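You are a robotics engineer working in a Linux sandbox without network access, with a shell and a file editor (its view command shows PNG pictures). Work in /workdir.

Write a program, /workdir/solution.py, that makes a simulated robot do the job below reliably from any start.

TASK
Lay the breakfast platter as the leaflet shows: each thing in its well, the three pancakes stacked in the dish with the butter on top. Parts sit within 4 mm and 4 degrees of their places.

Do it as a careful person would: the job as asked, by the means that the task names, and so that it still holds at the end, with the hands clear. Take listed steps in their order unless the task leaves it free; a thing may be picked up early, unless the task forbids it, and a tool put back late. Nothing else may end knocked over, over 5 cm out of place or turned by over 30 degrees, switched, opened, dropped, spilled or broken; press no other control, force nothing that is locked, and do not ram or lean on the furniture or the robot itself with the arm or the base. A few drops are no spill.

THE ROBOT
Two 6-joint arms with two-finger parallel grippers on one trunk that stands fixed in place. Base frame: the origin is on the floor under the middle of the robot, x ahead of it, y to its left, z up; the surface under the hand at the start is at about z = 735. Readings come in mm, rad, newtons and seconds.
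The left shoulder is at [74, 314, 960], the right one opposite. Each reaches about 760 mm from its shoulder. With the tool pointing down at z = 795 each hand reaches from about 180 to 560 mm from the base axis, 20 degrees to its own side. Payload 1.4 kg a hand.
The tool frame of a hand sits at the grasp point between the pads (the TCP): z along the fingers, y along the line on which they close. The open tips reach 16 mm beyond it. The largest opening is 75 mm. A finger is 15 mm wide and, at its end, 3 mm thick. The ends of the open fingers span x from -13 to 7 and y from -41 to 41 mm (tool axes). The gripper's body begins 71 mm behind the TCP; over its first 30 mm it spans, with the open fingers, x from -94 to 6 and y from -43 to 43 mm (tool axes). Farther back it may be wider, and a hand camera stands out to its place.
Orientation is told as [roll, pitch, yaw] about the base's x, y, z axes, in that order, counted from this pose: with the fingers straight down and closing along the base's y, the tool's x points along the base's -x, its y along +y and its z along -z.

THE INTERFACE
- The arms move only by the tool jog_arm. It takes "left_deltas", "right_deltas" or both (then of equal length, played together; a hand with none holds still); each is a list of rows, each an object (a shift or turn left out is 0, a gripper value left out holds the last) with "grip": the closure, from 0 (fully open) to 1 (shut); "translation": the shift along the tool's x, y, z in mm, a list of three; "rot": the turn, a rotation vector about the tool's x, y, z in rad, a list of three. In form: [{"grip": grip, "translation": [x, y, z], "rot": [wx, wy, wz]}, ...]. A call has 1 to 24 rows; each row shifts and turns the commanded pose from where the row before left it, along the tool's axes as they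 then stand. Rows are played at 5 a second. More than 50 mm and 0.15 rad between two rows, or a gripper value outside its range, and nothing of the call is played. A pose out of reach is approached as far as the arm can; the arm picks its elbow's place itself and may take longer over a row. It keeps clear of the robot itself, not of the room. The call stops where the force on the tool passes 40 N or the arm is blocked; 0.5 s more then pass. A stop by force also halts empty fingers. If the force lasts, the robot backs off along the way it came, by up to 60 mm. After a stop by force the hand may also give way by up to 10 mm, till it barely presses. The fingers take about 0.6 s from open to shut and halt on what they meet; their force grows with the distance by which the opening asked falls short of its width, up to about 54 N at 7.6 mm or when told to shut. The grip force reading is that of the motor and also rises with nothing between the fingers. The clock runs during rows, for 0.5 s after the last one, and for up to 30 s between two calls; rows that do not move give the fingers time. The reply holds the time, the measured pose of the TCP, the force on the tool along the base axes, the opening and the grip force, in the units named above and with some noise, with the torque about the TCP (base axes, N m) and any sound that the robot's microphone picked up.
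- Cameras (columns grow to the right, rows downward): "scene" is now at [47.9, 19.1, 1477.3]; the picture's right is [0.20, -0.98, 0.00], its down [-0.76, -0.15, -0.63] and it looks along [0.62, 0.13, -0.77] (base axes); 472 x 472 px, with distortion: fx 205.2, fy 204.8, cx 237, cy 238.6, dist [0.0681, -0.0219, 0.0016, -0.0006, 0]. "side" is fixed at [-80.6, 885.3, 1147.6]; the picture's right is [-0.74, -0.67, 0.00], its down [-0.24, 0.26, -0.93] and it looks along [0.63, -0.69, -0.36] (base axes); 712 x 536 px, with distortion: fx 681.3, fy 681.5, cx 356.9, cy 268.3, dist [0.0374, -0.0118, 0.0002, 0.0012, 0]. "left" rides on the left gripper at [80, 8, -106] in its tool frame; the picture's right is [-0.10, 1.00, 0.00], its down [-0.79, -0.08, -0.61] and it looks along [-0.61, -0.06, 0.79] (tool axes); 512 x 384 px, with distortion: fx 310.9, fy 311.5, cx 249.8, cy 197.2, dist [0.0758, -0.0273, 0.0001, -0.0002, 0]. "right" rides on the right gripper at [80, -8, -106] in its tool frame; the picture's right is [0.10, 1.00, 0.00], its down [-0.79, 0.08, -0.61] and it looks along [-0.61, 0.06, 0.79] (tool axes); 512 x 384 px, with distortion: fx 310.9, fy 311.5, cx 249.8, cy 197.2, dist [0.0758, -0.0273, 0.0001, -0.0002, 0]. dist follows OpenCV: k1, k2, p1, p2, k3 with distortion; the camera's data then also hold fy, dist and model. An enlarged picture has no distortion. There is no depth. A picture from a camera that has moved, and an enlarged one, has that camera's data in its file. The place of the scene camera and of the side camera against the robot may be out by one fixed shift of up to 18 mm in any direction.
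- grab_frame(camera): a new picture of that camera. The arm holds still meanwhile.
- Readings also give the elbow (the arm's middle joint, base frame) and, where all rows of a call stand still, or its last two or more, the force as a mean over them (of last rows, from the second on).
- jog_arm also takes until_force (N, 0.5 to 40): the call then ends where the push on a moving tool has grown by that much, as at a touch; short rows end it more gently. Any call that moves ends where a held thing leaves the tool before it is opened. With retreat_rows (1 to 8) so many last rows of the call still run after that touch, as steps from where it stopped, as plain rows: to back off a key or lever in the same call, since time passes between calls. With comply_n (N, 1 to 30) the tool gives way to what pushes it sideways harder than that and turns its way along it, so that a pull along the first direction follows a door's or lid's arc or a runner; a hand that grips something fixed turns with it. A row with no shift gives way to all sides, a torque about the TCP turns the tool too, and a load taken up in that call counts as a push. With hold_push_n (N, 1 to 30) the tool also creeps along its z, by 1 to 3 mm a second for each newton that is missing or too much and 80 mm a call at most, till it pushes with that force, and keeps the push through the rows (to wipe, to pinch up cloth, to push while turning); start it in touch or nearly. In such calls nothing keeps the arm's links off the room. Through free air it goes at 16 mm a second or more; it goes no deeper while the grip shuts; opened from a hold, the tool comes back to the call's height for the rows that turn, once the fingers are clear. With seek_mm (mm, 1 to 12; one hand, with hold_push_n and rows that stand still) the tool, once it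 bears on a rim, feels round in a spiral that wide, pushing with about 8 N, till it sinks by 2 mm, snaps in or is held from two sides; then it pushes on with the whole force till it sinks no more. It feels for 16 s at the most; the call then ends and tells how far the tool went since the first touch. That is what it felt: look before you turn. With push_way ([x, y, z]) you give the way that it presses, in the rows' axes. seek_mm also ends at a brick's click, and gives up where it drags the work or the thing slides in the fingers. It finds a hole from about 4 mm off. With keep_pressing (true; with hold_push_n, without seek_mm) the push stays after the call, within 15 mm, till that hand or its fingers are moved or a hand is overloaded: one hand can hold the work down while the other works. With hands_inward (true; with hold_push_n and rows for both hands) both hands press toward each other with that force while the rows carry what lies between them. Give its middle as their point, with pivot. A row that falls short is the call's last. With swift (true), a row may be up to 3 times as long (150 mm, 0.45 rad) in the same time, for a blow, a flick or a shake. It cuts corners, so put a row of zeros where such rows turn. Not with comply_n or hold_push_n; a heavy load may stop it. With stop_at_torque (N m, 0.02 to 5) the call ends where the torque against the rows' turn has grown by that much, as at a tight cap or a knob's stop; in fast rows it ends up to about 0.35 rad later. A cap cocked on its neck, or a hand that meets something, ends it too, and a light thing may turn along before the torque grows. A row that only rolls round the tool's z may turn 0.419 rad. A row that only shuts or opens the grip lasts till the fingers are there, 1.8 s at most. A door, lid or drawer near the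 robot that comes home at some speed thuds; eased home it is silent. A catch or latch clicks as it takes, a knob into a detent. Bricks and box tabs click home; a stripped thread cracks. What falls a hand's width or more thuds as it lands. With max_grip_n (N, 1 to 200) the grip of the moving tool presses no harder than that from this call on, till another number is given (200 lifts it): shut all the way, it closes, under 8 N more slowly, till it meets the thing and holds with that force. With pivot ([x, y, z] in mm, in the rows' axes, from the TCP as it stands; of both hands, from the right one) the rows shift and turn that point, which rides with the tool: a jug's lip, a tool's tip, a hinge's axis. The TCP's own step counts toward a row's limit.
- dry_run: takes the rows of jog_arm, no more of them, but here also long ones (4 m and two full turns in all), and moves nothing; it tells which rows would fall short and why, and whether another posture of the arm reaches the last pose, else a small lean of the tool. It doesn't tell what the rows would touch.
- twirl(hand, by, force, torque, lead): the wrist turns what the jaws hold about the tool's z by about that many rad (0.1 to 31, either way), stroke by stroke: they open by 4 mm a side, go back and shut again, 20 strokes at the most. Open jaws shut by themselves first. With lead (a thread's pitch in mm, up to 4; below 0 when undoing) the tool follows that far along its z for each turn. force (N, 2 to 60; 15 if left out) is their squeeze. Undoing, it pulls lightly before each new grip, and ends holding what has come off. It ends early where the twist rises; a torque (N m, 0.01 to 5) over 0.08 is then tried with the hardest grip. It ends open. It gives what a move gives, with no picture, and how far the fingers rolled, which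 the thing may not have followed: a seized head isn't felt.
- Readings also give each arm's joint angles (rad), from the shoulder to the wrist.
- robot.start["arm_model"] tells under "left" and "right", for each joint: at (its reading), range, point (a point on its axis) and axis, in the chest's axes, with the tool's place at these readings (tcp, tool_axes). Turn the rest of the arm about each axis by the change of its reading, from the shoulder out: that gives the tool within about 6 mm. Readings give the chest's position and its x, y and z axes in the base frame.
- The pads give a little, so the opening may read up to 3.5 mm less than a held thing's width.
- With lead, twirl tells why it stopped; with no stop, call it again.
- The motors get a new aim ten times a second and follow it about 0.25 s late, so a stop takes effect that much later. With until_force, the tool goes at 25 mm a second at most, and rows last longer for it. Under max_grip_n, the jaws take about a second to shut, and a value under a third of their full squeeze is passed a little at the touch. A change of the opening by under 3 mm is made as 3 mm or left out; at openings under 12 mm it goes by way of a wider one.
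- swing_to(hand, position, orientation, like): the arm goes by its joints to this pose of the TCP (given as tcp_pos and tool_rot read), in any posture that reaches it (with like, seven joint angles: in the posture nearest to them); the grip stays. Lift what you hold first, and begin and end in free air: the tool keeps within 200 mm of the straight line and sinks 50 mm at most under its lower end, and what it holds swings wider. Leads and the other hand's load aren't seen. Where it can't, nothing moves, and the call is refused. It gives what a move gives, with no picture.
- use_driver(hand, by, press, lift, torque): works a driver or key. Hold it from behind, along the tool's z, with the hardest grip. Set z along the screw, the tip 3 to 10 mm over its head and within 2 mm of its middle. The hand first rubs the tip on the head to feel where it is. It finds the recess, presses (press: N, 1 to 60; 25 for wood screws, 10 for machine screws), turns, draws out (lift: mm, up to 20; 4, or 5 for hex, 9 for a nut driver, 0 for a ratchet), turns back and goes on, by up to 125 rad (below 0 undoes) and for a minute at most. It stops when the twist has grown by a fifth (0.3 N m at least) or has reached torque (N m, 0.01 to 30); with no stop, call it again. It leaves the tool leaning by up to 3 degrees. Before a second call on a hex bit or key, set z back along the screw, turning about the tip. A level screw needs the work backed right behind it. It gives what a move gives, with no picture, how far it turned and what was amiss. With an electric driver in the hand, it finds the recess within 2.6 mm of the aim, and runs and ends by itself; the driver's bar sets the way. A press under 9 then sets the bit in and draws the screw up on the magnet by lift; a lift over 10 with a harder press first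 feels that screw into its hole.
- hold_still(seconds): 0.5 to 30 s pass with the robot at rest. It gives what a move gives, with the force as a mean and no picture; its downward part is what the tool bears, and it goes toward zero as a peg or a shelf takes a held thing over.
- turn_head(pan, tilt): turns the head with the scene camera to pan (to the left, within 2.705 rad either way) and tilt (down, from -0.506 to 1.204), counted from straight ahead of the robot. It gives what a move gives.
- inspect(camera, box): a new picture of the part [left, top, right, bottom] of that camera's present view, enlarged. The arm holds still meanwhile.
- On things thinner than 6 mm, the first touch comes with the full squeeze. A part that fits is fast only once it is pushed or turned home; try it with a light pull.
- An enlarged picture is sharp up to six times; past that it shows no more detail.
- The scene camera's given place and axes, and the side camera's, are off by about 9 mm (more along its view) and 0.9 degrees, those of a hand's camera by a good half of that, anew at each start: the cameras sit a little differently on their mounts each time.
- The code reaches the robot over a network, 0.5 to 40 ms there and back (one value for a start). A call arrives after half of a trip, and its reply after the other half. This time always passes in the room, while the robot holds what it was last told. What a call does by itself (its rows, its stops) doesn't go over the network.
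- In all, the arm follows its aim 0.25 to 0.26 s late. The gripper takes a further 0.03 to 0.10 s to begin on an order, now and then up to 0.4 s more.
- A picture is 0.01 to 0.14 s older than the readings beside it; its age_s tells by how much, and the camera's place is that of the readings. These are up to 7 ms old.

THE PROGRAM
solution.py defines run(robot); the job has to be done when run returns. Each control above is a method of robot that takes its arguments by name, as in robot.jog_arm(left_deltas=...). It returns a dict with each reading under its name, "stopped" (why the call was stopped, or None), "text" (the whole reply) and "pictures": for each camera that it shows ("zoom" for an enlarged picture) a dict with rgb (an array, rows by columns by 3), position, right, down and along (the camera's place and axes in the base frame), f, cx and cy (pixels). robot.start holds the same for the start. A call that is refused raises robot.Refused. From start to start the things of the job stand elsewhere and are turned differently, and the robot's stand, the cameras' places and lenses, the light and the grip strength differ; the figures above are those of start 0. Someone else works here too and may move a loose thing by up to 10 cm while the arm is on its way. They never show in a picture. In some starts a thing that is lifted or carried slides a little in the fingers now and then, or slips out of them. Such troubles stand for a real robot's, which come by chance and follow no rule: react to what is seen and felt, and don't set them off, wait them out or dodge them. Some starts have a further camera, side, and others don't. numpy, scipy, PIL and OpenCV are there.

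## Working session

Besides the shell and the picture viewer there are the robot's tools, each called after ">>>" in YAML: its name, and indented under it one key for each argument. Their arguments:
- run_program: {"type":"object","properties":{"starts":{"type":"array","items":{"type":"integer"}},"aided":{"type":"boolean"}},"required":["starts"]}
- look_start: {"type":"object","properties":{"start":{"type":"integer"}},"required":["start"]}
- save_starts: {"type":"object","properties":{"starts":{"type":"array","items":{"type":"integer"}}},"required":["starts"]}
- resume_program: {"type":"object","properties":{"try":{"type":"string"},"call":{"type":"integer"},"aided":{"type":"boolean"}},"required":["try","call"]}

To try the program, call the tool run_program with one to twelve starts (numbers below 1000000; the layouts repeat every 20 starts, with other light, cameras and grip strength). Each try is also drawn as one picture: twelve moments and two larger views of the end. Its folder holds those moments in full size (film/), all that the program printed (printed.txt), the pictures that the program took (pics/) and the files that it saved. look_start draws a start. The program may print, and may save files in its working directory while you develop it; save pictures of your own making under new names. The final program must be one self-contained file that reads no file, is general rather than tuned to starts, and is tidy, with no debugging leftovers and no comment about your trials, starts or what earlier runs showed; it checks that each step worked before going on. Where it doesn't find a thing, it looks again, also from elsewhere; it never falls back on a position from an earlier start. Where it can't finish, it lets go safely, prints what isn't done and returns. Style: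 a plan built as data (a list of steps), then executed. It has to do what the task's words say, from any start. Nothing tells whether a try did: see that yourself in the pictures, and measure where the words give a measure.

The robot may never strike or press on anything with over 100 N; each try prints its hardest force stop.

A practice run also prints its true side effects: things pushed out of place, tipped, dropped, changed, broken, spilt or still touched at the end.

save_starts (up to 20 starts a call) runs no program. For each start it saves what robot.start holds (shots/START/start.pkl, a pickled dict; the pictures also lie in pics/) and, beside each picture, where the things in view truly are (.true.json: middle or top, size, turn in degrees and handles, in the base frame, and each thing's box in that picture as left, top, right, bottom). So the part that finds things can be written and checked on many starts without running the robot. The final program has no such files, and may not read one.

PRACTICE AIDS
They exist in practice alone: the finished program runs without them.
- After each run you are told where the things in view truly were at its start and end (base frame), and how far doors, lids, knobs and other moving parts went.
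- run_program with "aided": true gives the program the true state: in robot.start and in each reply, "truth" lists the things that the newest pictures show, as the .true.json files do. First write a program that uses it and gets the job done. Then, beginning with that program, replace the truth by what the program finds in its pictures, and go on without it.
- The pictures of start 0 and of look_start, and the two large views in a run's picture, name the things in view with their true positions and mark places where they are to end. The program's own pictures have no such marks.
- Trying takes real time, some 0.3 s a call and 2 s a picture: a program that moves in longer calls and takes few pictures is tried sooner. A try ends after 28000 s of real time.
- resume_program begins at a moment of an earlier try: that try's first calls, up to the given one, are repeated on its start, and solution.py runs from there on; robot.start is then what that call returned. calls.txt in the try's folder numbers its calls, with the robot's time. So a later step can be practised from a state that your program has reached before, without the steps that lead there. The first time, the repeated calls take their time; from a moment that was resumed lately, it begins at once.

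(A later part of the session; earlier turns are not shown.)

```bash
cd /workdir/dev; cat src/g_world.py
```

```text
# ---------------------------------------------------------------- the table and what lies on it

CELL = 2.
GRID_CENTRE, GRID_HALF = np.array([480., 0.]), np.array([420., 860.])
GRID = np.dstack(np.meshgrid(*(c + np.arange(-h, h + 1, CELL) for c, h in zip(GRID_CENTRE, GRID_HALF)), indexing='ij'))
RING_ON_BOARD = (117, -80, 7)
SHAPES['slab'] = Shape(bar(-100, 155, 880, 0, 60, ''))     # the plate on which the arms stand
SLAB_CENTRE = np.array([0., 0., 835.])


def cells(points):
    """Flat indices into a height map."""
    ij = np.clip(((points[..., :2] - GRID[0, 0]) / CELL + .5).astype(np.int32), 0, np.array(GRID.shape[:2], np.int32) - 1)
    return ij[..., 0] * GRID.shape[1] + ij[..., 1]


def disc(radius):
    n = int(round(radius / CELL))
    return (np.hypot(*np.mgrid[-n:n + 1, -n:n + 1]) <= n + .3).astype(np.uint8)


def grid_in(T):
    return (GRID - T[:2, 3]) @ rot_z(heading(T))[:2, :2]


def beyond_rectangle(points, half, corner):
    """How far points lie outside a rectangle with round corners; negative inside."""
    over = np.abs(points) - half + corner
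    return np.linalg.norm(np.maximum(over, 0), axis=-1) + np.minimum(over.max(-1), 0) - corner


def raise_to(heights, points):
    np.maximum.at(heights.reshape(-1), cells(points), points[:, 2])


def likeness(tone, colour):
    """How well tones, taken against the wood's, agree with a colour: 0 to 1."""
    mean, spread = np.array(COLOURS[colour], np.float32)
    return 1 / (1 + (((tone - mean) / spread) ** 2).sum(-1) / 6) ** 3


def wood_tone(view, platter):
    uv = view.project(apply(platter, np.insert(np.mgrid[-100:101:8., -165:166:8.].reshape(2, -1).T, 2, 0, axis=1)))
    tone = sample(view.tone, uv)
    return np.median(tone[view.contains(uv) & wooden(tone)], 0)


@dataclass(eq=False)
class Thing:
    kind: str
    pose: np.ndarray = None     # None while it is lost
    seat: np.ndarray = None     # its place in the platter's frame
    views: list = field(default_factory=list)       # pictures of it where it now lies
    last_seen: np.ndarray = None
    mirages: list = field(default_factory=list)     # where the head's camera has seemed to show it since it was last held

    @property
    def shape(self):
        return SHAPES[self.kind]

    def lose(self):
        self.last_seen, self.pose, self.views = self.pose[:3, 3], None, []

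    def triangles(self):
        return apply(self.pose, self.shape.vertices)[self.shape.faces]

    def points(self):
        return apply(self.pose, np.vstack([self.shape.points, self.shape.vertices]))


class World:
    """Everything seen so far, in a frame in which the platter is level."""

    def __init__(self, platter):
        self.platter, self.boards, self.fixtures, self.things = platter, [], [], []
        self.slab = Thing('slab', pose(p=SLAB_CENTRE))
        self.failures = []                                              # hands and tool poses at which a move went wrong
        self.wood = {}                                                  # the wood's tone in each camera
        self.leaflet = np.zeros(GRID.shape[:2], np.float32)             # heights
        self.clutter = np.zeros(GRID.shape[:2], bool)                   # where something unknown may stand
        self.level()

    def level(self):
        """Rebuild the height map of the table, the boards and the platter."""
        ground = np.full(GRID.shape[:2], TABLE, np.float32)
        for board in self.boards:
            ground[beyond_rectangle(grid_in(board), BOARD_HALF, 15) < 0] = BOARD_TOP
        local = grid_in(self.platter)
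        ground[beyond_rectangle(local, PLATTER_HALF, 20) < 0] = PLATTER_TOP
        for x, y, r in ROUND_WELLS.values():
            ground[np.linalg.norm(local - (x, y), axis=-1) < r] = PLATTER_TOP - WELL_DEPTH
        for x, y, a, b in SLOTS.values():
            ground[(np.abs(local - (x, y)) < (a, b)).all(-1)] = PLATTER_TOP - WELL_DEPTH
        for fixture in self.fixtures:
            raise_to(ground, fixture.points())
        self.ground, self.sunken = ground, (beyond_rectangle(local, PLATTER_HALF, 20) < -3).reshape(-1)
        front = np.mean([board[0, 3] - BOARD_HALF[0] for board in self.boards] or [self.platter[0, 3] - 170])
        self.on_table = (GRID[..., 0] > max(front, 190)).reshape(-1)

    def others(self, thing=None):
        return [other for other in self.things if other is not thing and other.pose is not None]

    def upon(self, thing):
        """The things that lie on a thing."""
        if thing.pose is None:
            return []
        bottom = thing.points()[:, 2].min()
        return [other for other in self.others(thing) if other.points()[:, 2].min() > bottom + 3
                and np.linalg.norm((other.pose - thing.pose)[:2, 3]) < min(.7 * thing.shape.radius, 30)]

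    def heights(self, *without):
        heights = self.ground.copy()
        for other in self.others():
            if other not in without:
                raise_to(heights, other.points())
        return cv2.morphologyEx(heights, cv2.MORPH_CLOSE, np.ones((2, 2), np.uint8))

    def hiding(self, eye, centre, radius, without=None):
        """The triangles of whatever may stand between an eye and a ball."""
        way = unit(centre - eye)
        near = [other for other in self.others(without)
                if np.linalg.norm(np.cross(other.pose[:3, 3] - eye, way)) < radius + other.shape.radius]
        return [other.triangles() for other in near + [self.slab]]

    def tones(self, view, uv=None):
        return (view.tone if uv is None else sample(view.tone, uv)) - self.wood[view.camera]

    def find_boards(self, view):
        tone, covered, _ = plan_view(view, self.tones(view), BOARD_TOP, GRID_CENTRE, GRID_HALF, CELL)
        evidence = (likeness(tone, 'green') - likeness(tone, 'wood')) * covered
        self.boards = []
        for side in (1, -1):
            best, n = (0,), 105
            for yaw in np.arange(-12, 12.1, 1.) * DEG:
                local = np.mgrid[-n:n + 1, -n:n + 1].transpose(1, 2, 0) * CELL @ rot_z(yaw)[:2, :2]
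                beyond = (np.abs(local) - BOARD_HALF).max(-1)
                template = (np.clip(-beyond, -1, 1) * (beyond < 16)).astype(np.float32)
                score = cv2.filter2D(evidence, -1, template) * (side * grid_in(self.platter)[..., 1] > 200)
                if score.max() > best[0]:
                    best = (score.max(), pose(rot_z(yaw), (*GRID.reshape(-1, 2)[score.argmax()], BOARD_TOP)))
            if best[0] > 4000:
                self.boards.append(best[1])
                if side > 0:
                    self.fixtures = [Thing('ring', best[1] @ pose(p=RING_ON_BOARD))]
        self.level()

    def find_leaflet(self, view):
        """The leaflet leans back from its lower edge, which is where paper begins behind the platter."""
        tone, covered, points = plan_view(view, self.tones(view), TABLE, self.platter[:2, 3] + (290, 0), (170, 340), CELL)
        paper = ((tone[..., 1] > -.08) & (tone[..., 2] < -.26) & covered).astype(np.uint8)
        paper = cv2.morphologyEx(paper, cv2.MORPH_OPEN, np.ones((2, 9), np.uint8))
        front = points[paper.argmax(0), np.arange(paper.shape[1]), :2][paper.any(0)]
        best = (60, None)
        for yaw in np.arange(-30, 30.1, .5) * DEG:
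            local = front @ rot_z(yaw)[:2, :2]
            agree = np.abs(local[:, :1] - local[:, 0]) < 2.5
            row = agree[agree.sum(1).argmax()] if len(front) else agree
            if row.sum() > best[0]:
                best = (row.sum(), pose(rot_z(yaw), (*front[row].mean(0), TABLE)))
        edge = best[1] if best[1] is not None else self.platter @ pose(p=(170, 0, 0))
        local = grid_in(edge)
        within = (local[..., 0] > -2) & (np.abs(local[..., 1]) < 240)
        self.leaflet = np.where(within, TABLE + np.minimum(8 + 1.5 * local[..., 0], 270), 0).astype(np.float32)
        self.leaflet_edge = edge

    def find_clutter(self, view):
        """Mark sharp outlines that belong to nothing known."""
        tone, covered, _ = plan_view(view, self.tones(view), TABLE, GRID_CENTRE, GRID_HALF, CELL)
        steep = np.linalg.norm(np.stack(np.gradient(tone, axis=(0, 1)), -1) * CONTRAST[:, None], axis=-2)
        odd = ((steep * (.6, 1)).max(-1) > .07) | (likeness(tone, 'wood') < .03) | ~covered
        known = (self.ground > TABLE).astype(np.uint8)
        for thing in self.others():
            known.reshape(-1)[cells(view.on_plane(view.project(thing.points()), TABLE))] = 1
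        odd &= (cv2.dilate(known, disc(18)) == 0) & (GRID[..., 0] > 260) & (np.abs(grid_in(self.platter)[..., 1]) > 340)
        odd &= cv2.erode(self.on_table.reshape(odd.shape).astype(np.uint8), disc(20)) > 0
        self.clutter = cv2.morphologyEx(odd.astype(np.uint8), cv2.MORPH_CLOSE, disc(16)) > 0

    # -- measuring things

    def resting(self, thing):
        """A prior that makes a thing touch what is under it, and lie flat where that is flat."""
        heights = self.heights(thing, *self.upon(thing))
        floor, bumps = cv2.erode(heights, disc(4)).reshape(-1), cv2.dilate(heights, disc(2)).reshape(-1)

        def prior(T):
            points = apply(T, thing.shape.points[:1500])
            under = cells(points)
            gap = np.clip(0, (points[:, 2] - bumps[under]).min(), (points[:, 2] - floor[under]).min())
            firm = 1 / (1.2 + (points[:, 2] - floor[under]).min() - (points[:, 2] - bumps[under]).min())
            up = T[2, :3]
            faces = np.vstack([np.eye(3), -np.eye(3)]) if thing.kind in BOXES else np.array([UP, -UP, unit(up * (1, 1, 0))])
            lean = np.cross(T[:3, :3] @ faces[(faces @ up).argmax()], UP)
            flat = bumps[under].max() - floor[under].min() < 1 and np.linalg.norm(lean) < .35
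            stiff = 0 if thing.kind == 'egg' else 1 / DEG if flat else .2 / DEG if thing.kind in RIVALS else .04 / DEG
            return np.diag([0, 0, firm, stiff, stiff, 0]), np.r_[0, 0, -gap * firm, stiff * lean]
        return prior

    def near_seat(self, thing, T):
        return thing.seat is not None and np.linalg.norm((self.platter @ thing.seat - T)[:3, 3]) < 15

    def mark_wells(self, view):
        """Keep the rims of the wells and slots from being taken for the outlines of things."""
        view.taken = np.zeros(view.rgb.shape[:2], np.uint8)
        for rim in RIMS:
            rim = apply(self.platter, rim)
            uv = view.project(rim)
            width = int(2 + 1.2 / view.mm_per_pixel(rim).mean())
            for a, b in zip(uv, np.roll(uv, 1, 0)):
                if view.contains(np.array([a, b]), -60).all():
                    cv2.line(view.taken, *(tuple(int(round(x)) for x in end) for end in (a, b)), 1, width)

    def fit(self, thing, T, views, reaches, prior, shape=None, fussy=1.):
        """Fit a thing's outline, and grade it by outline and colours; `fussy` tells how much the colours count."""
        shape = shape or thing.shape
        hiding = {view: view.blockers + self.hiding(view.pose[:3, 3], T[:3, 3], shape.radius, thing) for view in views}

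        def edges_of(T, view):
            points, along, keys, share = outline(shape, T, view, hiding[view])
            shown = (points[:, 2] > PLATTER_TOP) | ~self.sunken[cells(points)]
            if len(points):
                shown &= keys.any(1) | (sample(view.taken, view.project(points)) == 0)
            return points[shown], along[shown], keys[shown], share
        fit = fit_edges(T, views, edges_of, reaches, prior)
        points, colours = apply(fit.pose, shape.points[:400]), shape.colours[shape.point_face[:400]]
        grades = []
        for view, match in zip(views, fit.match):
            seen = view.sees(points, hiding[view] + [apply(fit.pose, shape.vertices)[shape.faces]])
            tone = self.tones(view, view.project(points))
            likes = [likeness(tone[seen & (colours == c)], c) for c in set(colours)]
            weights = [min(len(like), 4 if c == 'steel' else 12) for c, like in zip(set(colours), likes)]
            colour = sum(w * like.mean() for w, like in zip(weights, likes) if w) / max(sum(weights), 1)
            fit.colour += colour / len(views)
            grades.append(match * min(1., colour / fussy / (.45 if view.camera == 'scene' else .22)))
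        fit.grade = float(np.dot(grades, fit.sight) / max(sum(fit.sight), .3))
        return fit

    def unexplained(self, view, without=None):
        """The pixels that show the table's working area, less the things known there."""
        small = np.dstack(np.meshgrid(*(np.arange(0, n, 4.) for n in view.size)))
        spots = view.on_plane(small, PLATTER_TOP + 5)
        local = np.abs(apply(inverse(self.platter), spots) - (60, 0, 0))
        inside = (local[..., 0] < 270) & (local[..., 1] < 600) & (self.leaflet.reshape(-1)[cells(spots)] < TABLE + 60)
        inside[inside] = view.sees(spots[inside], view.blockers + [self.slab.triangles()])
        mask = cv2.resize(inside.astype(np.uint8), tuple(view.size), interpolation=cv2.INTER_NEAREST)
        for other in self.others(without):
            uv = view.project(apply(other.pose, other.shape.vertices))
            if view.contains(uv).any():
                cv2.fillConvexPoly(mask, cv2.convexHull(uv.astype(np.int32)), 0)
        return mask

    def candidates(self, thing, view, near=None, count=7):
        """Spots on the table where the picture suggests this thing."""
        tone, colour = self.tones(view), LOOKS[thing.kind][0]
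        like = likeness(tone, colour)
        if colour != 'shell':
            like /= like + likeness(tone, 'wood') + likeness(tone, 'green') + .1
        like *= self.unexplained(view, thing)
        z = BOARD_TOP + min(thing.shape.height / 2, 20)
        score, covered, points = plan_view(view, like, z, GRID_CENTRE, GRID_HALF, 2 * CELL)
        blur = {'dish': 28, 'lid': 4, 'butter': 6, 'fork': 8, 'spoon': 8}.get(thing.kind, 11)
        score = cv2.GaussianBlur(score * covered, (0, 0), blur / (2 * CELL))
        if near is not None:
            score *= np.linalg.norm(points[..., :2] - near[:2], axis=-1) < 160
        if thing.kind == 'egg':
            score[score < .12] = 0
            score[score > 0] = score[score > 0] ** .5 * roundness(view, points[score > 0], 23)
        peaks = np.flatnonzero((score == cv2.dilate(score, disc(8))) & (score > .2 * score.max()) & (score > .02))
        return points.reshape(-1, 3)[peaks[np.argsort(-score.reshape(-1)[peaks])[:count]]]

    def guesses(self, thing, view, spot, attitudes, count=3):
        """The poses near a spot at which the thing's colours and outline roughly agree with the picture."""
        shape, eye = thing.shape, view.pose[:3, 3]
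        floor = cv2.erode(self.heights(thing, *self.upon(thing)), disc(6)).reshape(-1)
        frame = aligning(UP, unit(spot - eye))
        play, distance = int(6 + shape.radius / 4) * 2, np.linalg.norm(spot - eye)
        n = int(shape.radius * 1.6 + play)
        patch = spot + np.insert(np.mgrid[-n:n + 1, -n:n + 1].transpose(1, 2, 0), 2, 0, axis=-1) @ frame.T
        tone = self.tones(view, view.project(patch))
        doubled = cv2.GaussianBlur(edge_directions(tone, .002), (0, 0), 1.5).reshape(-1, 2)
        names = sorted(set(shape.colours))
        likes = np.array([cv2.GaussianBlur(likeness(tone, c), (0, 0), 1).ravel() for c in names])
        steps = np.mgrid[-play:play + 1:2, -play:play + 1:2].reshape(2, -1).T
        own, colours = shape.points[:260], shape.colours[shape.point_face[:260]]

        def to_patch(points):
            d = (points - eye) @ frame
            return d[:, :2] / d[:, 2:] * distance

        def indices(points):
            ij = np.clip(np.round(to_patch(points)).astype(int) + n + steps[:, None], 0, 2 * n)
            return ij[..., 0] * (2 * n + 1) + ij[..., 1]

        def settle(T, through):
            """T slid along a camera ray until it rests."""
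            for _ in range(2):
                points = apply(T, own)
                T = shifted(T, -through / through[2] * (points[:, 2] - floor[cells(points)]).min())
            return T

        found = []
        for R in attitudes:
            key = own[(colours == LOOKS[thing.kind][0]) & (shape.normals[shape.point_face[:260]] @ R.T @ frame[:, 2] < 0)]
            T = settle(pose(R, spot - R @ (key.mean(0) if len(key) else np.zeros(3))), frame[:, 2])
            seen = view.sees(apply(T, own), [apply(T, shape.vertices)[shape.faces]])
            points, along = outline(shape, T, view, count=70)[:2]
            if seen.sum() < 10 or len(points) < 10:
                continue
            angle = 2 * np.arctan2(*(to_patch(points + along) - to_patch(points)).T[::-1])
            edge = -(doubled[indices(points)] * np.c_[np.cos(angle), np.sin(angle)]).sum(-1).mean(1)
            score = 2 * edge + likes[np.searchsorted(names, colours[seen]), indices(apply(T, own[seen]))].mean(1)
            step = frame[:, :2] @ steps[score.argmax()] * np.linalg.norm(T[:3, 3] - eye) / distance
            found.append((score.max(), settle(shifted(T, step), frame[:, 2])))
        return [T for _, T in sorted(found, key=lambda pair: -pair[0])[:count]]

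    def possible(self, thing, T, view):
        """Whether a thing can have a pose: not within the leaflet, nor where the head's camera was mistaken before."""
        points = apply(T, thing.shape.points[:200])
        under = cells(points)
        in_leaflet = (self.leaflet.reshape(-1)[under] > points[:, 2] + 10) & (self.ground.reshape(-1)[under] == TABLE)
        mirage = view.camera == 'scene' and any(np.linalg.norm(place - T[:3, 3]) < 11 for place in thing.mirages)
        return in_leaflet.mean() < .3 and not mirage

    def is_rival(self, thing, fit, view):
        """Whether what was taken for the fork is rather the spoon, or the other way round."""
        starts = (fit.pose, pose(rot_z(heading(fit.pose)), fit.pose[:3, 3])) if thing.kind in RIVALS else ()
        return any(self.fit(thing, T, [view], (3, 2, 1.5, 1), self.resting(thing), SHAPES[RIVALS[thing.kind]]).match[0] > fit.match[0]
                   for T in starts)

    def search(self, thing, view, near=None):
        """The best fit of a lost thing anywhere in a picture, or near a point; None if there is none."""
        best, merit, prior, reaches = None, -np.inf, self.resting(thing), (4, 3, 2, 1.5, 1)
        spots = self.candidates(thing, view, near)
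        for attitudes, handicap in zip(LOOKS[thing.kind][1:], (0, .2)):
            for spot in spots:
                for T in self.guesses(thing, view, spot, attitudes):
                    fit = self.fit(thing, T, [view], reaches, prior)
                    if fit.merit - handicap > merit and self.possible(thing, fit.pose, view) and not self.is_rival(thing, fit, view):
                        best, merit = fit, fit.merit - handicap
                if best and best.grade > SURE:
                    break
            if best and best.grade > LIKELY:
                break
        return best

    def locate(self, thing, view):
        """The best fit where a thing is thought to be; failing that, leaning there; failing that, nearby."""
        T, prior, reaches = thing.pose, self.resting(thing), (6, 4, 3, 2, 1.5, 1)
        fit = self.fit(thing, T, [view], reaches, prior, fussy=.4)
        if self.near_seat(thing, T):
            fit = best_of([fit, self.fit_seated(thing, T, [view])])
        if fit.grade < LIKELY:
            foot = T[:3, 3] - thing.shape.height / 2 * UP
            leaning = [twisted(T, np.r_[2 * UP, turn_of(R)], foot) for R in tilts((9, 6))]
            fit = best_of([fit] + [self.fit(thing, T, [view], reaches, prior, fussy=.4) for T in leaning])
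        other = self.search(thing, view, T[:3, 3]) if fit.grade < LIKELY else None
        return other if other is not None and other.grade > FOUND and other.merit > fit.merit + .1 else fit

    def fit_seated(self, thing, T, views, off=np.eye(4)):
        """The best fit of a thing that has the height and the lean of its place, or of a pose that is off by so much."""
        seat, stiff = self.platter @ thing.seat @ off, 0 if thing.kind == 'egg' else 5 / DEG

        def prior(T):
            lean = np.cross(T[:3, :3] @ seat[2, :3], UP)
            return np.diag([0, 0, 2, stiff, stiff, 0]), np.r_[0, 0, 2 * (seat - T)[2, 3], stiff * lean]
        upright = aligning(T[:3, :3] @ seat[2, :3], UP) @ T[:3, :3]
        starts = (pose(upright, seat[:3, 3]), pose(upright if stiff else T[:3, :3], np.r_[T[:2, 3], seat[2, 3]]))
        return best_of(self.fit(thing, start, views, (3, 2, 1.5, 1, 1), prior, fussy=.4) for start in starts)

    def refine(self, thing, T, views):
        """The best fit to several pictures among the poses that look much like T."""
        fit = partial(self.fit, thing, views=views, prior=self.resting(thing), fussy=1. if thing.pose is None else .4)
        if thing.kind == 'cup':
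            body = fit(T, reaches=(5, 3, 2, 1.5), shape=SHAPES['bare cup']).pose
            known = (T if thing.pose is None else thing.pose)[:3, :3]
            starts = [self.turned_to_handle(thing, pose(aligning(known[:, 2], body[:3, 2]) @ known, body[:3, 3]), views)]
        else:
            rough = [fit(T @ pose(R), reaches=(5, 3, 2)) for R in FLAT + LOOKALIKES.get(thing.kind, [])]
            starts = [start.pose for start in sorted(rough, key=lambda fit: -fit.merit)[:3]]
        best = best_of(fit(start, reaches=(2, 1.5, 1, 1)) for start in starts)
        best.pose = usual_way_up(thing.kind, best.pose)
        if not self.near_seat(thing, best.pose):
            return best
        leans = best.pose[2, :3] @ thing.seat[2, :3] < np.cos(6 * DEG)
        options = [(best, .14 if leans or len(views) > 1 else .35), (self.fit_seated(thing, best.pose, views), 0)]
        options += [(self.fit_seated(thing, best.pose, views, off), .15) for off in ON_SLOT_RIM if thing.kind in RIVALS]
        for o in options: log('  option', *o)
        return max(options, key=lambda option: option[0].merit - option[1])[0]

    def confirms(self, thing, view):
        """Whether a picture shows a thing just where it is thought to be, or hides that spot."""
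        fit = self.fit(thing, thing.pose, [view], (4, 3, 2, 1.5, 1), lambda T: hold_level(T, thing.pose), fussy=.6)
        change = twist_between(thing.pose, fit.pose, thing.pose[:3, 3])
        log('confirm', thing, fit, change[:3], change[5] / DEG)
        still = np.linalg.norm(change[:3]) < 2.5 and abs(change[5]) * thing.shape.radius < 3
        return fit.sight[0] < .3 or (fit.grade > FOUND and still)

    def turned_to_handle(self, cup, T, views):
        """A cup's pose, turned about its axis until its handle covers most blue beside its body."""
        angles = np.arange(-180, 180, 1.5) * DEG
        turned = T @ pose(rot_z(angles))
        loop = apply(turned, cup.shape.points[np.hypot(*cup.shape.points[:, :2].T) > 31][:60])
        evidence = .05 * np.exp(-(angles / .2) ** 2) * (cup.pose is not None)
        for view in views:
            eye, body = view.pose[:3, 3], apply(T, SHAPES['bare cup'].vertices * 1.04)[SHAPES['bare cup'].faces]
            beside = view.sees(loop, view.blockers + self.hiding(eye, T[:3, 3], cup.shape.radius, cup))
            beside[beside] = unhidden(eye, loop[beside], [body], -100)
            tone = self.tones(view, view.project(loop))
            blue = likeness(tone, 'blue')
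            blue /= blue + sum(likeness(tone, colour) for colour in ('wood', 'green', 'white')) + .01
            evidence += ((blue - .4) * beside).mean(1)
        return turned[cv2.GaussianBlur(evidence, (0, 0), 1).argmax()]

    def move_platter(self, T):
        """Take over a new level pose of the platter; what stands on it goes along."""
        T = pose(rot_z(heading(T)), (*T[:2, 3], PLATTER_TOP))
        for thing in self.others():
            if self.on_platter(thing.pose):
                thing.pose, thing.views = T @ inverse(self.platter) @ thing.pose, []
        self.platter = T
        self.level()

    def on_platter(self, T, margin=0.):
        return beyond_rectangle(apply(inverse(self.platter), T[:3, 3])[:2], PLATTER_HALF, 20) < margin


RIVALS = {'fork': 'spoon', 'spoon': 'fork'}
ON_SLOT_RIM = [pose(rot_x(side * 15 * DEG), (0, side * 1.3, 2.2)) for side in (-1, 1)]     # a handle with one edge on the rim
SURE, LIKELY, FOUND = .88, .75, .5      # grades of a fit
LEAST_GRADE = {'egg': .68}              # from near by; the wood's grain can pass for a faint egg


def hold_level(T, goal):
    """Equations that let T slide and spin, but keep the height and the lean of a goal."""
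    weights = np.array([.1, .1, 2, 2 / DEG, 2 / DEG, .2 / DEG])
    return np.diag(weights), weights * twist_between(T, goal, T[:3, 3])


def usual_way_up(kind, T):
    """Of the poses that look the same, the one that is most like the thing's pose on the platter."""
    if kind == 'napkin':
        turns = [flip @ rot_z(a) for flip in (np.eye(3), rot_x(np.pi)) for a in around(360)]
        return T @ pose(max(turns, key=lambda R: (T[0, :3] @ R[:, 2]) - T[2, :3] @ R[:, 0]))
    return T @ pose(rot_x(np.pi)) if kind in ('pancake', 'butter') and T[2, 2] < 0 else T


def edge_directions(tone, noise):
    """The direction of the tone's slope in each pixel as a vector at twice its angle, of length up to 1 on a clear edge."""
    aa = ab = bb = 0
    for channel, weight in enumerate(CONTRAST):
        a, b = np.gradient(tone[..., channel] * weight)
        aa, ab, bb = aa + a * a, ab + a * b, bb + b * b
    return np.dstack([aa - bb, 2 * ab]) / (aa + bb + noise)[..., None]


def roundness(view, centres, radius):
    """How much of the outline of a ball at each of these centres shows in the picture."""
    scale = float(1 / np.median(view.mm_per_pixel(centres))) if len(centres) else 1.
    doubled = edge_directions(view.tone, .0008 / scale ** 2)
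    doubled = cv2.GaussianBlur(doubled * (cv2.dilate(view.taken, disc(4)) == 0)[..., None], (0, 0), 2 * scale)
    way = unit(centres - view.pose[:3, 3])
    first = unit(np.cross(way, (0, 1, 0)))
    a = around(24)[:, None]
    uv = view.project(centres[:, None] + radius * (np.cos(a) * first[:, None] + np.sin(a) * np.cross(way, first)[:, None]))
    out = unit(uv - uv.mean(1, keepdims=True))
    weights = np.stack([out[..., 1] ** 2 - out[..., 0] ** 2, 2 * out[..., 0] * out[..., 1]], -1)
    parts = [(sample(doubled, uv[i:i + 30000]) * weights[i:i + 30000]).sum(-1).mean(1) for i in range(0, len(uv), 30000)]
    return np.maximum(np.concatenate(parts + [[]]), 0)
```

```bash
cd /workdir/dev; cat src/h_hand.py src/c_parts.py src/k_plan.py
```

```text
# ---------------------------------------------------------------- the hand's shape and its grasps

FULL_OPENING = 75.
# Sections through a finger, in tool axes: z, front edge x, back edge x, thickness.
FINGER = np.array([(16, 7, -6, 3), (6, 7.5, -14, 4.5), (-5, 8, -23, 6), (-15, 8.5, -32, 8), (-25, 9, -42, 12),
                   (-33, 9.5, -54, 15.5), (-41, 10, -68, 19), (-47, 10.5, -93, 22), (-62, 11, -94, 23)])
FINGER_POINTS = np.array([(x, y, z) for z, front, back, thick in FINGER
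                          for x in np.linspace(back, front, int((front - back) / (7 + thick / 2)) + 2)
                          for y in ((0, thick) if z > 10 or x in (back, front) else (thick,))])
BODY_POINTS = np.array([(x, y, -66) for x in np.linspace(-96, 8, 6) for y in np.linspace(-43, 43, 5)]
                       + [(x, y, z) for x in (-100, 6) for y in (-43, -14, 14, 43) for z in (-82, -102)]
                       + [(x, 0, -111) for x in (20, 40, 60)]
                       + [(x, y, z) for x, z in ((71, -113), (88, -99), (103, -117)) for y in (-20, 0, 20)], float)
OUTERMOST = np.vstack([BODY_POINTS[[0, 4, 25, 29]], BODY_POINTS[30:46], BODY_POINTS[-9:], [(0, 0, 0)]])
MOTOR_RADIUS = 42.


def finger_points(T, opening):
    """Points on the fingers, for any array of tool poses and openings."""
    half = np.asarray(opening)[..., None, None] / 2 * T[..., None, :3, 1]
    return np.concatenate([apply(T, FINGER_POINTS) + half, apply(T, FINGER_POINTS * (1, -1, 1)) - half], -2)


def motor_centres(hand, q, T):
    """The middles of the three wrist motors, for any array of joint angles and their tool poses."""
    azimuth, pitch = -SIDES[hand] * q[..., 0], q[..., 1:4].sum(-1, keepdims=True) - np.pi / 2
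    radial = np.stack([np.cos(azimuth), np.sin(azimuth), 0 * azimuth], -1)
    wrist = T[..., :3, 3] - T[..., :3, :3] @ WRIST_TO_TCP
    return np.stack([wrist, wrist + 72 * (radial * np.sin(pitch) + UP * np.cos(pitch)),
                     wrist - 74 * (radial * np.cos(pitch) - UP * np.sin(pitch))], -2)


def trunk_gap(hand, q):
    """How far a hand at these joint readings stays from where the robot halts it for its own trunk's sake."""
    T = forward(hand, q)
    points, motors = apply(T, OUTERMOST), motor_centres(hand, q, T)

    def from_slab(p):
        return np.linalg.norm(np.maximum(np.abs(p - (27, 0, 835)) - (128, 440, 30), 0), axis=-1).min(-1)

    def from_column(p):
        d = np.abs(p - shoulder(hand) + 30 * UP)
        return np.linalg.norm(np.maximum(d - 65 * UP, 0), axis=-1).min(-1)
    return np.minimum.reduce([from_slab(points) - 16, from_slab(motors) - 62, from_column(points) - 66, from_column(motors) - 130])


def hand_triangles(opening):
    """What hides things from the hand's own camera, slightly enlarged."""
    def skin(sections):
        rings = np.array([[(x0, y0, z), (x1, y0, z), (x1, y1, z), (x0, y1, z)] for z, x0, x1, y0, y1 in sections])
        a, b = rings[:-1], rings[1:]
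        a2, b2 = np.roll(a, 1, 1), np.roll(b, 1, 1)
        return np.stack([a, a2, b, a2, b2, b], 2).reshape(-1, 3, 3)
    finger = skin([(z + 2, back - 1, front + 1, opening / 2 - 1 - z / 40, opening / 2 + thick + 2)
                   for z, front, back, thick in FINGER[[0, 3, 7, 8]]])
    faces = np.vstack([finger, finger * (1, -1, 1), skin([(z, -94, 10, -66, 66) for z in (-59, -100)])])
    return np.vstack([faces, faces[:, ::-1]])


@dataclass
class Spot:
    """Where the pads meet a thing that stands as it is meant to; heights count from its bottom."""
    width: float
    height: float
    tips: float = 0.            # the least height of the fingertips
    x: float = 0.
    y: float = 0.
    yaw: float = 0.             # degrees
    lean: float = 0.            # degrees
    depth: float = 8.           # how far the tips reach past the spot
    cost: float = 0.
    pitches: range = range(-140, 141, 7)    # degrees about the line on which the fingers close


class Grasps:
    """The tool's poses in a thing's frame: [variant that the thing's symmetry makes equal, type of grasp]."""

    def __init__(self, kind, force, symmetry, spots, frame=np.eye(3)):
        bottom = (SHAPES[kind].vertices @ frame)[:, 2].min()
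        poses, rows = [], []
        for spot in spots:
            for pitch in spot.pitches:
                R = rot_x(spot.lean * DEG) @ rot_z(spot.yaw * DEG) @ rot_y(pitch * DEG) @ DOWN
                drop = max(-R[2] @ (x, 0, spot.depth) for x in FINGER[0, 1:3])
                at = np.array([spot.x, spot.y, bottom + max(spot.height, spot.tips + drop)])
                poses.append(pose(frame) @ pose(R, at - (FINGER[0, 0] - spot.depth) * R[:, 2]))
                rows.append((spot.width, spot.cost))
        self.poses = np.array([pose(rot_z(a)) for a in around(symmetry)])[:, None] @ np.array(poses)
        self.force, (self.width, self.cost) = force, np.array(rows).T


STEEP = range(-48, 49, 4)
CUTLERY_SPOTS = [Spot(19.2, tips + 3.5, tips, x, yaw=yaw, cost=cost + shallow, pitches=STEEP) for yaw in (0, 180)
                 for x, cost in ((3.5, .5), (-10, .1), (-25, 0), (-45, .5), (-67, 1)) for tips, shallow in ((5.5, 0), (7.5, 1))]
CUTLERY_SPOTS += [Spot(4.9, 7, 3, x, yaw=yaw, depth=4, pitches=pitches)        # by the neck, where room is scarce
                  for yaw, x, pitches in ((0, 19.5, range(-28, 1, 4)), (180, 22, range(-28, -11, 4)))]
GRASPS = {kind: Grasps(kind, *rest) for kind, rest in {      # force, symmetry, spots
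    'dish': (200, 36, [Spot(3.6, 20, 12.5, x, 63.6, yaw, lean=-6, pitches=STEEP[::2]) for x, yaw in ((-3.4, 0), (3.4, 180))]),
    'pancake': (3, 36, [Spot(56, 13, 4), Spot(56, 17, 8, cost=.7)]),
    'butter': (3, 4, [Spot(22.2, 8, 3, pitches=STEEP), Spot(22.2, 12, 7, cost=1, pitches=STEEP),
                      Spot(22.2, 7.6, -20, depth=6, cost=2)]),
    'egg cup': (30, 36, [Spot(42, 35, depth=11)]),
    'egg': (10, 36, [Spot(42.6, 24), Spot(42.6, 24, depth=4, cost=1.5)]
            + [Spot(54, 27, lean=lean, cost=2, pitches=range(1)) for lean in (-90, 90)]),
    'cruet': (30, 36, [Spot(41.6, 32), Spot(41.6, 42, cost=.5)]),
    'pot': (30, 36, [Spot(46, 20, 9), Spot(46, 30, cost=.5)]),
    'lid': (30, 36, [Spot(14.6, 22, 14)]),
    'cup': (30, 1, [Spot(58, 38, yaw=side + yaw, cost=abs(yaw) / 60) for side in (0, 180) for yaw in range(-30, 31, 10)]
            + [Spot(58, 38, yaw=side + yaw, cost=5, pitches=pitches)        # for when it has fallen and rests on its handle
               for side, pitches in ((0, range(-119, -27, 7)), (180, range(28, 120, 7))) for yaw in (-56, 56)]),
    'napkin': (12, 1, [Spot(32, 16, 8.5, x, yaw=yaw, cost=abs(x) / 45, pitches=STEEP) for yaw in (0, 180) for x in (0, -28, 28)],
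               rot_y(-np.pi / 2)),
    'fork': (30, 1, CUTLERY_SPOTS),
    'spoon': (30, 1, CUTLERY_SPOTS),
}.items()}

PROFILES = {
    'dish': [(0, 0, 'blue'), (54, 0, 'blue'), (54, 4.2, 'blue'), (64, 7.8, 'blue'), (66.1, 26, 'blue'), (64.8, 27, 'blue'), (62.5, 26, 'blue'), (60.6, 9.9, 'blue'), (53, 6, 'blue'), (0, 6, '')],
    'pancake': [(0, 0, 'crust'), (25.1, 0, 'crumb'), (27.6, 2.8, 'crumb'), (28.2, 7, 'crumb'), (28, 17, 'crumb'), (26.9, 21.5, 'crumb'), (25.6, 24, 'crust'), (0, 24, '')],
    'egg cup': [(0, 0, 'white'), (20, 0, 'white'), (20, 4.4, 'white'), (10.6, 10, 'white'), (10, 15.6, 'white'), (17.1, 25, 'white'), (21.1, 36.8, 'white'), (20, 38, 'white'), (17.8, 38, 'white'), (14, 26.5, 'white'), (0, 22, '')],
    'egg': [(21 * np.sin(a) * (1 + .21 * np.cos(a) - .03 * np.cos(a) ** 3), 27.1 * (1 - np.cos(a)), 'shell') for a in np.linspace(0, np.pi, 19)],
    'cup': [(0, 0, 'blue'), (23.8, 0, 'blue'), (24, 4, 'blue'), (27.8, 9.9, 'blue'), (29.5, 57.8, 'blue'), (28.4, 58.8, 'blue'), (26.9, 57.8, 'blue'), (25, 9, 'blue'), (0, 9, '')],
    'cruet': [(0, 0, 'amber'), (20, 0, 'amber'), (20.9, 1, 'amber'), (20.8, 43.7, 'amber'), (17.9, 53, 'amber'), (13.7, 57.7, 'amber'), (8.7, 62.1, 'amber'), (8.8, 75.8, 'amber'), (9.9, 78, 'amber'), (7.1, 78, 'cork'), (8.6, 90, 'cork'), (0, 90, '')],
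    'pot': [(0, 0, 'white'), (22, 0, 'white'), (23, 1.4, 'white'), (22.9, 39.9, 'white'), (19.4, 39.7, 'white'), (19.5, 29.8, 'jam'), (0, 29.8, '')],
    'lid': [(0, 0, 'white'), (17.7, 0, 'white'), (18, 6, 'white'), (24, 6, 'white'), (24.1, 8.8, 'white'), (5.4, 13.5, 'red'), (6.9, 19.6, 'red'), (7.4, 24.3, 'red'), (4.2, 27, 'red'), (0, 27, '')],
    'napkin': [(0, 0, 'red'), (15.45, 0, 'red'), (15.45, 55.4, 'band'), (16.3, 55.7, 'band'), (16.3, 74.3, 'band'), (15.45, 74.6, 'red'), (15.45, 130, 'red'), (0, 130, '')],
    'ring': [(0, 0, 'green'), (15, 0, 'green'), (18, 14, 'green'), (15.5, 14, 'green'), (13, 3, 'green'), (0, 3, '')],
}
CREASES = {'dish': (4, 6, 7), 'pancake': (1, 6), 'egg cup': (8, 9), 'cup': (4, 6), 'pot': (3, 4, 5), 'napkin': (3, 4), 'cruet': (9,), 'ring': (3,)}
EXTRA = {'cup': [tube([(29, 48.7), (38, 48.8), (44.1, 46.1), (45.9, 39.1), (45, 29.2), (41.7, 23.9), (35.9, 22), (28, 19.9)], 2.9, 'blue')]}
def make(name, profile=None):
    return Shape(lathe(profile or PROFILES[name]), *EXTRA.get(name, ()), creases=CREASES.get(name, ()))
SHAPES = {name: make(name) for name in PROFILES}
SHAPES['bare cup'] = Shape(lathe(PROFILES['cup']), creases=CREASES['cup'])
SHAPES['butter'] = Shape(bar(-11.1, 11.1, 22.2, 0, 15.2, 'butter', 1.5))
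HANDLE = bar(-75.5, 8, 19.2, 0, 15.8, 'handle', 3.3), bar(8, 32, 5.6, 6.4, 9.4, 'steel')
SHAPES['fork'] = Shape(*HANDLE, bar(32.2, 44.2, 19.4, 6.4, 9.4, 'steel'), *[bar(44.2, 76, 2.8, 6.4, 9.4, 'steel', y=y) for y in (-8.3, -2.75, 2.75, 8.3)])
SHAPES['spoon'] = Shape(*HANDLE, ellipsoid((53.1, 0, 9), (23.1, 14.1, 4.8), 'steel'))

# Lightness, pinkness and yellowness against those of the platter's wood, and how much each varies.
COLOURS = {
    'wood': ((-.05, 0, -.01), (.3, .035, .08)), 'green': ((.19, -.16, -.35), (.35, .035, .05)),
    'amber': ((-.45, .01, .26), (.3, .08, .2)), 'band': ((.2, .01, -.35), (.25, .04, .05)),
    'blue': ((-.25, -.04, -.7), (.6, .06, .12)), 'butter': ((.28, -.15, -.09), (.3, .045, .1)),
    'cork': ((.14, -.045, -.1), (.3, .035, .07)), 'crumb': ((.1, -.08, -.13), (.28, .05, .1)),
    'crust': ((-.09, .07, .155), (.2, .05, .09)), 'handle': ((-.5, .06, -.22), (.25, .05, .07)),
    'jam': ((-.85, .6, -.11), (.35, .22, .13)), 'red': ((-.32, .41, -.13), (.28, .14, .13)),
    'shell': ((0, .015, .015), (.28, .03, .08)), 'steel': ((.2, .02, -.455), (.45, .035, .07)),
    'white': ((.28, .02, -.45), (.3, .035, .06)),
}


def tilts(*rings):
    """Rotations that lean the z axis; each ring is (degrees, number of directions)."""
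    return [turn(deg * DEG * np.array([np.cos(a), np.sin(a), 0])) for deg, n in rings for a in around(n)]


def spun(rotations, n, period=2 * np.pi):
    return [rot_z(a) @ R for a in np.arange(n) * period / n for R in rotations]


STANDING, TOPPLED = tilts((0, 1), (20, 6)), tilts((45, 8), (70, 12), (95, 14), (120, 10), (155, 6), (180, 1))
FLAT = [np.eye(3)]
ROLLED = [rot_x(a) for a in around(4)[1:]]
# Turns about a thing's own axes that change its outline little, and the faces that it can rest on.
LOOKALIKES = {'egg': tilts((40, 6), (80, 8), (130, 6), (180, 1)), 'butter': tilts((18, 6))}
BOXES = ('butter', 'fork', 'spoon')
# For each kind: the colour that it is sought by, its likely attitudes, and the less likely ones.
LOOKS = {
    'dish': ('blue', tilts((0, 1), (10, 6)), tilts((20, 8), (40, 8))),
    'cup': ('blue', spun(FLAT, 18), spun([R @ rot_z(a) for R in (rot_x(.35), rot_x(np.pi / 2)) for a in around(6)], 10)),
    'napkin': ('red', spun([rot_y(np.pi / 2)], 24, np.pi), spun([rot_y(1.35)], 36) + FLAT),
    'pot': ('jam', STANDING, TOPPLED),
    'lid': ('red', STANDING, TOPPLED),
    'egg cup': ('white', STANDING, TOPPLED),
    'pancake': ('crust', STANDING, tilts((45, 8), (90, 12))),
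    'butter': ('butter', spun(FLAT, 6, np.pi / 2), [T @ R for T in tilts((25, 6)) for R in spun(FLAT, 4, np.pi / 2)] + spun([rot_x(np.pi / 2)], 8, np.pi)),
    'spoon': ('handle', spun(FLAT, 48), spun(ROLLED[:1], 48)),
    'fork': ('handle', spun(FLAT, 48), spun(ROLLED[:1], 48)),
    'cruet': ('amber', STANDING + tilts((90, 24)), tilts((45, 10), (75, 18))),
    'egg': ('shell', tilts((0, 1), (45, 5), (95, 8)), tilts((135, 5), (180, 1))),
}



# ---------------------------------------------------------------- the plan

@dataclass(eq=False)
class Step:
    """Put a thing of this kind over the middle of a well or slot."""
    kind: str
    well: str
    height: float = 0.          # of its bottom above the well's floor
    sinks: float = 0.           # how far it goes into a close fit
    let_go: float = 0.          # how far above its place it is let go; below zero, it is pressed home
    attitude: np.ndarray = field(default_factory=lambda: np.eye(3))
    thing: Thing = None
    leeway: float = 2.4         # mm and degrees; it grows with each try
    tries: int = 0              # how many are left
    dead_ends: int = 0          # how often in a row no move was found

    @property
    def seat(self):
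        """The thing's place in the platter's frame."""
        x, y = {**ROUND_WELLS, **SLOTS}[self.well][:2]
        return pose(self.attitude, (x, y, self.height - WELL_DEPTH - (SHAPES[self.kind].vertices @ self.attitude[2]).min()))


PLAN = [
    Step('dish', 'dish', sinks=WELL_DEPTH, let_go=-.5),
    Step('pancake', 'dish', 6),
    Step('pancake', 'dish', 30),
    Step('pancake', 'dish', 54),
    Step('butter', 'dish', 77.7),
    Step('egg cup', 'egg cup', sinks=WELL_DEPTH, let_go=-.5),
    Step('cruet', 'cruet', sinks=WELL_DEPTH, let_go=-.5),
    Step('pot', 'pot', sinks=WELL_DEPTH, let_go=-.5),
    Step('egg', 'egg cup', 28.2, let_go=-1.5),
    Step('lid', 'pot', 33.8, sinks=6, let_go=-.5),
    Step('cup', 'cup', sinks=WELL_DEPTH, let_go=-.5, attitude=rot_z(-np.pi / 2)),
    Step('napkin', 'napkin', sinks=WELL_DEPTH, attitude=rot_y(np.pi / 2)),
    Step('spoon', 'spoon', sinks=WELL_DEPTH, let_go=1),
    Step('fork', 'fork', sinks=WELL_DEPTH, let_go=1),
]
```

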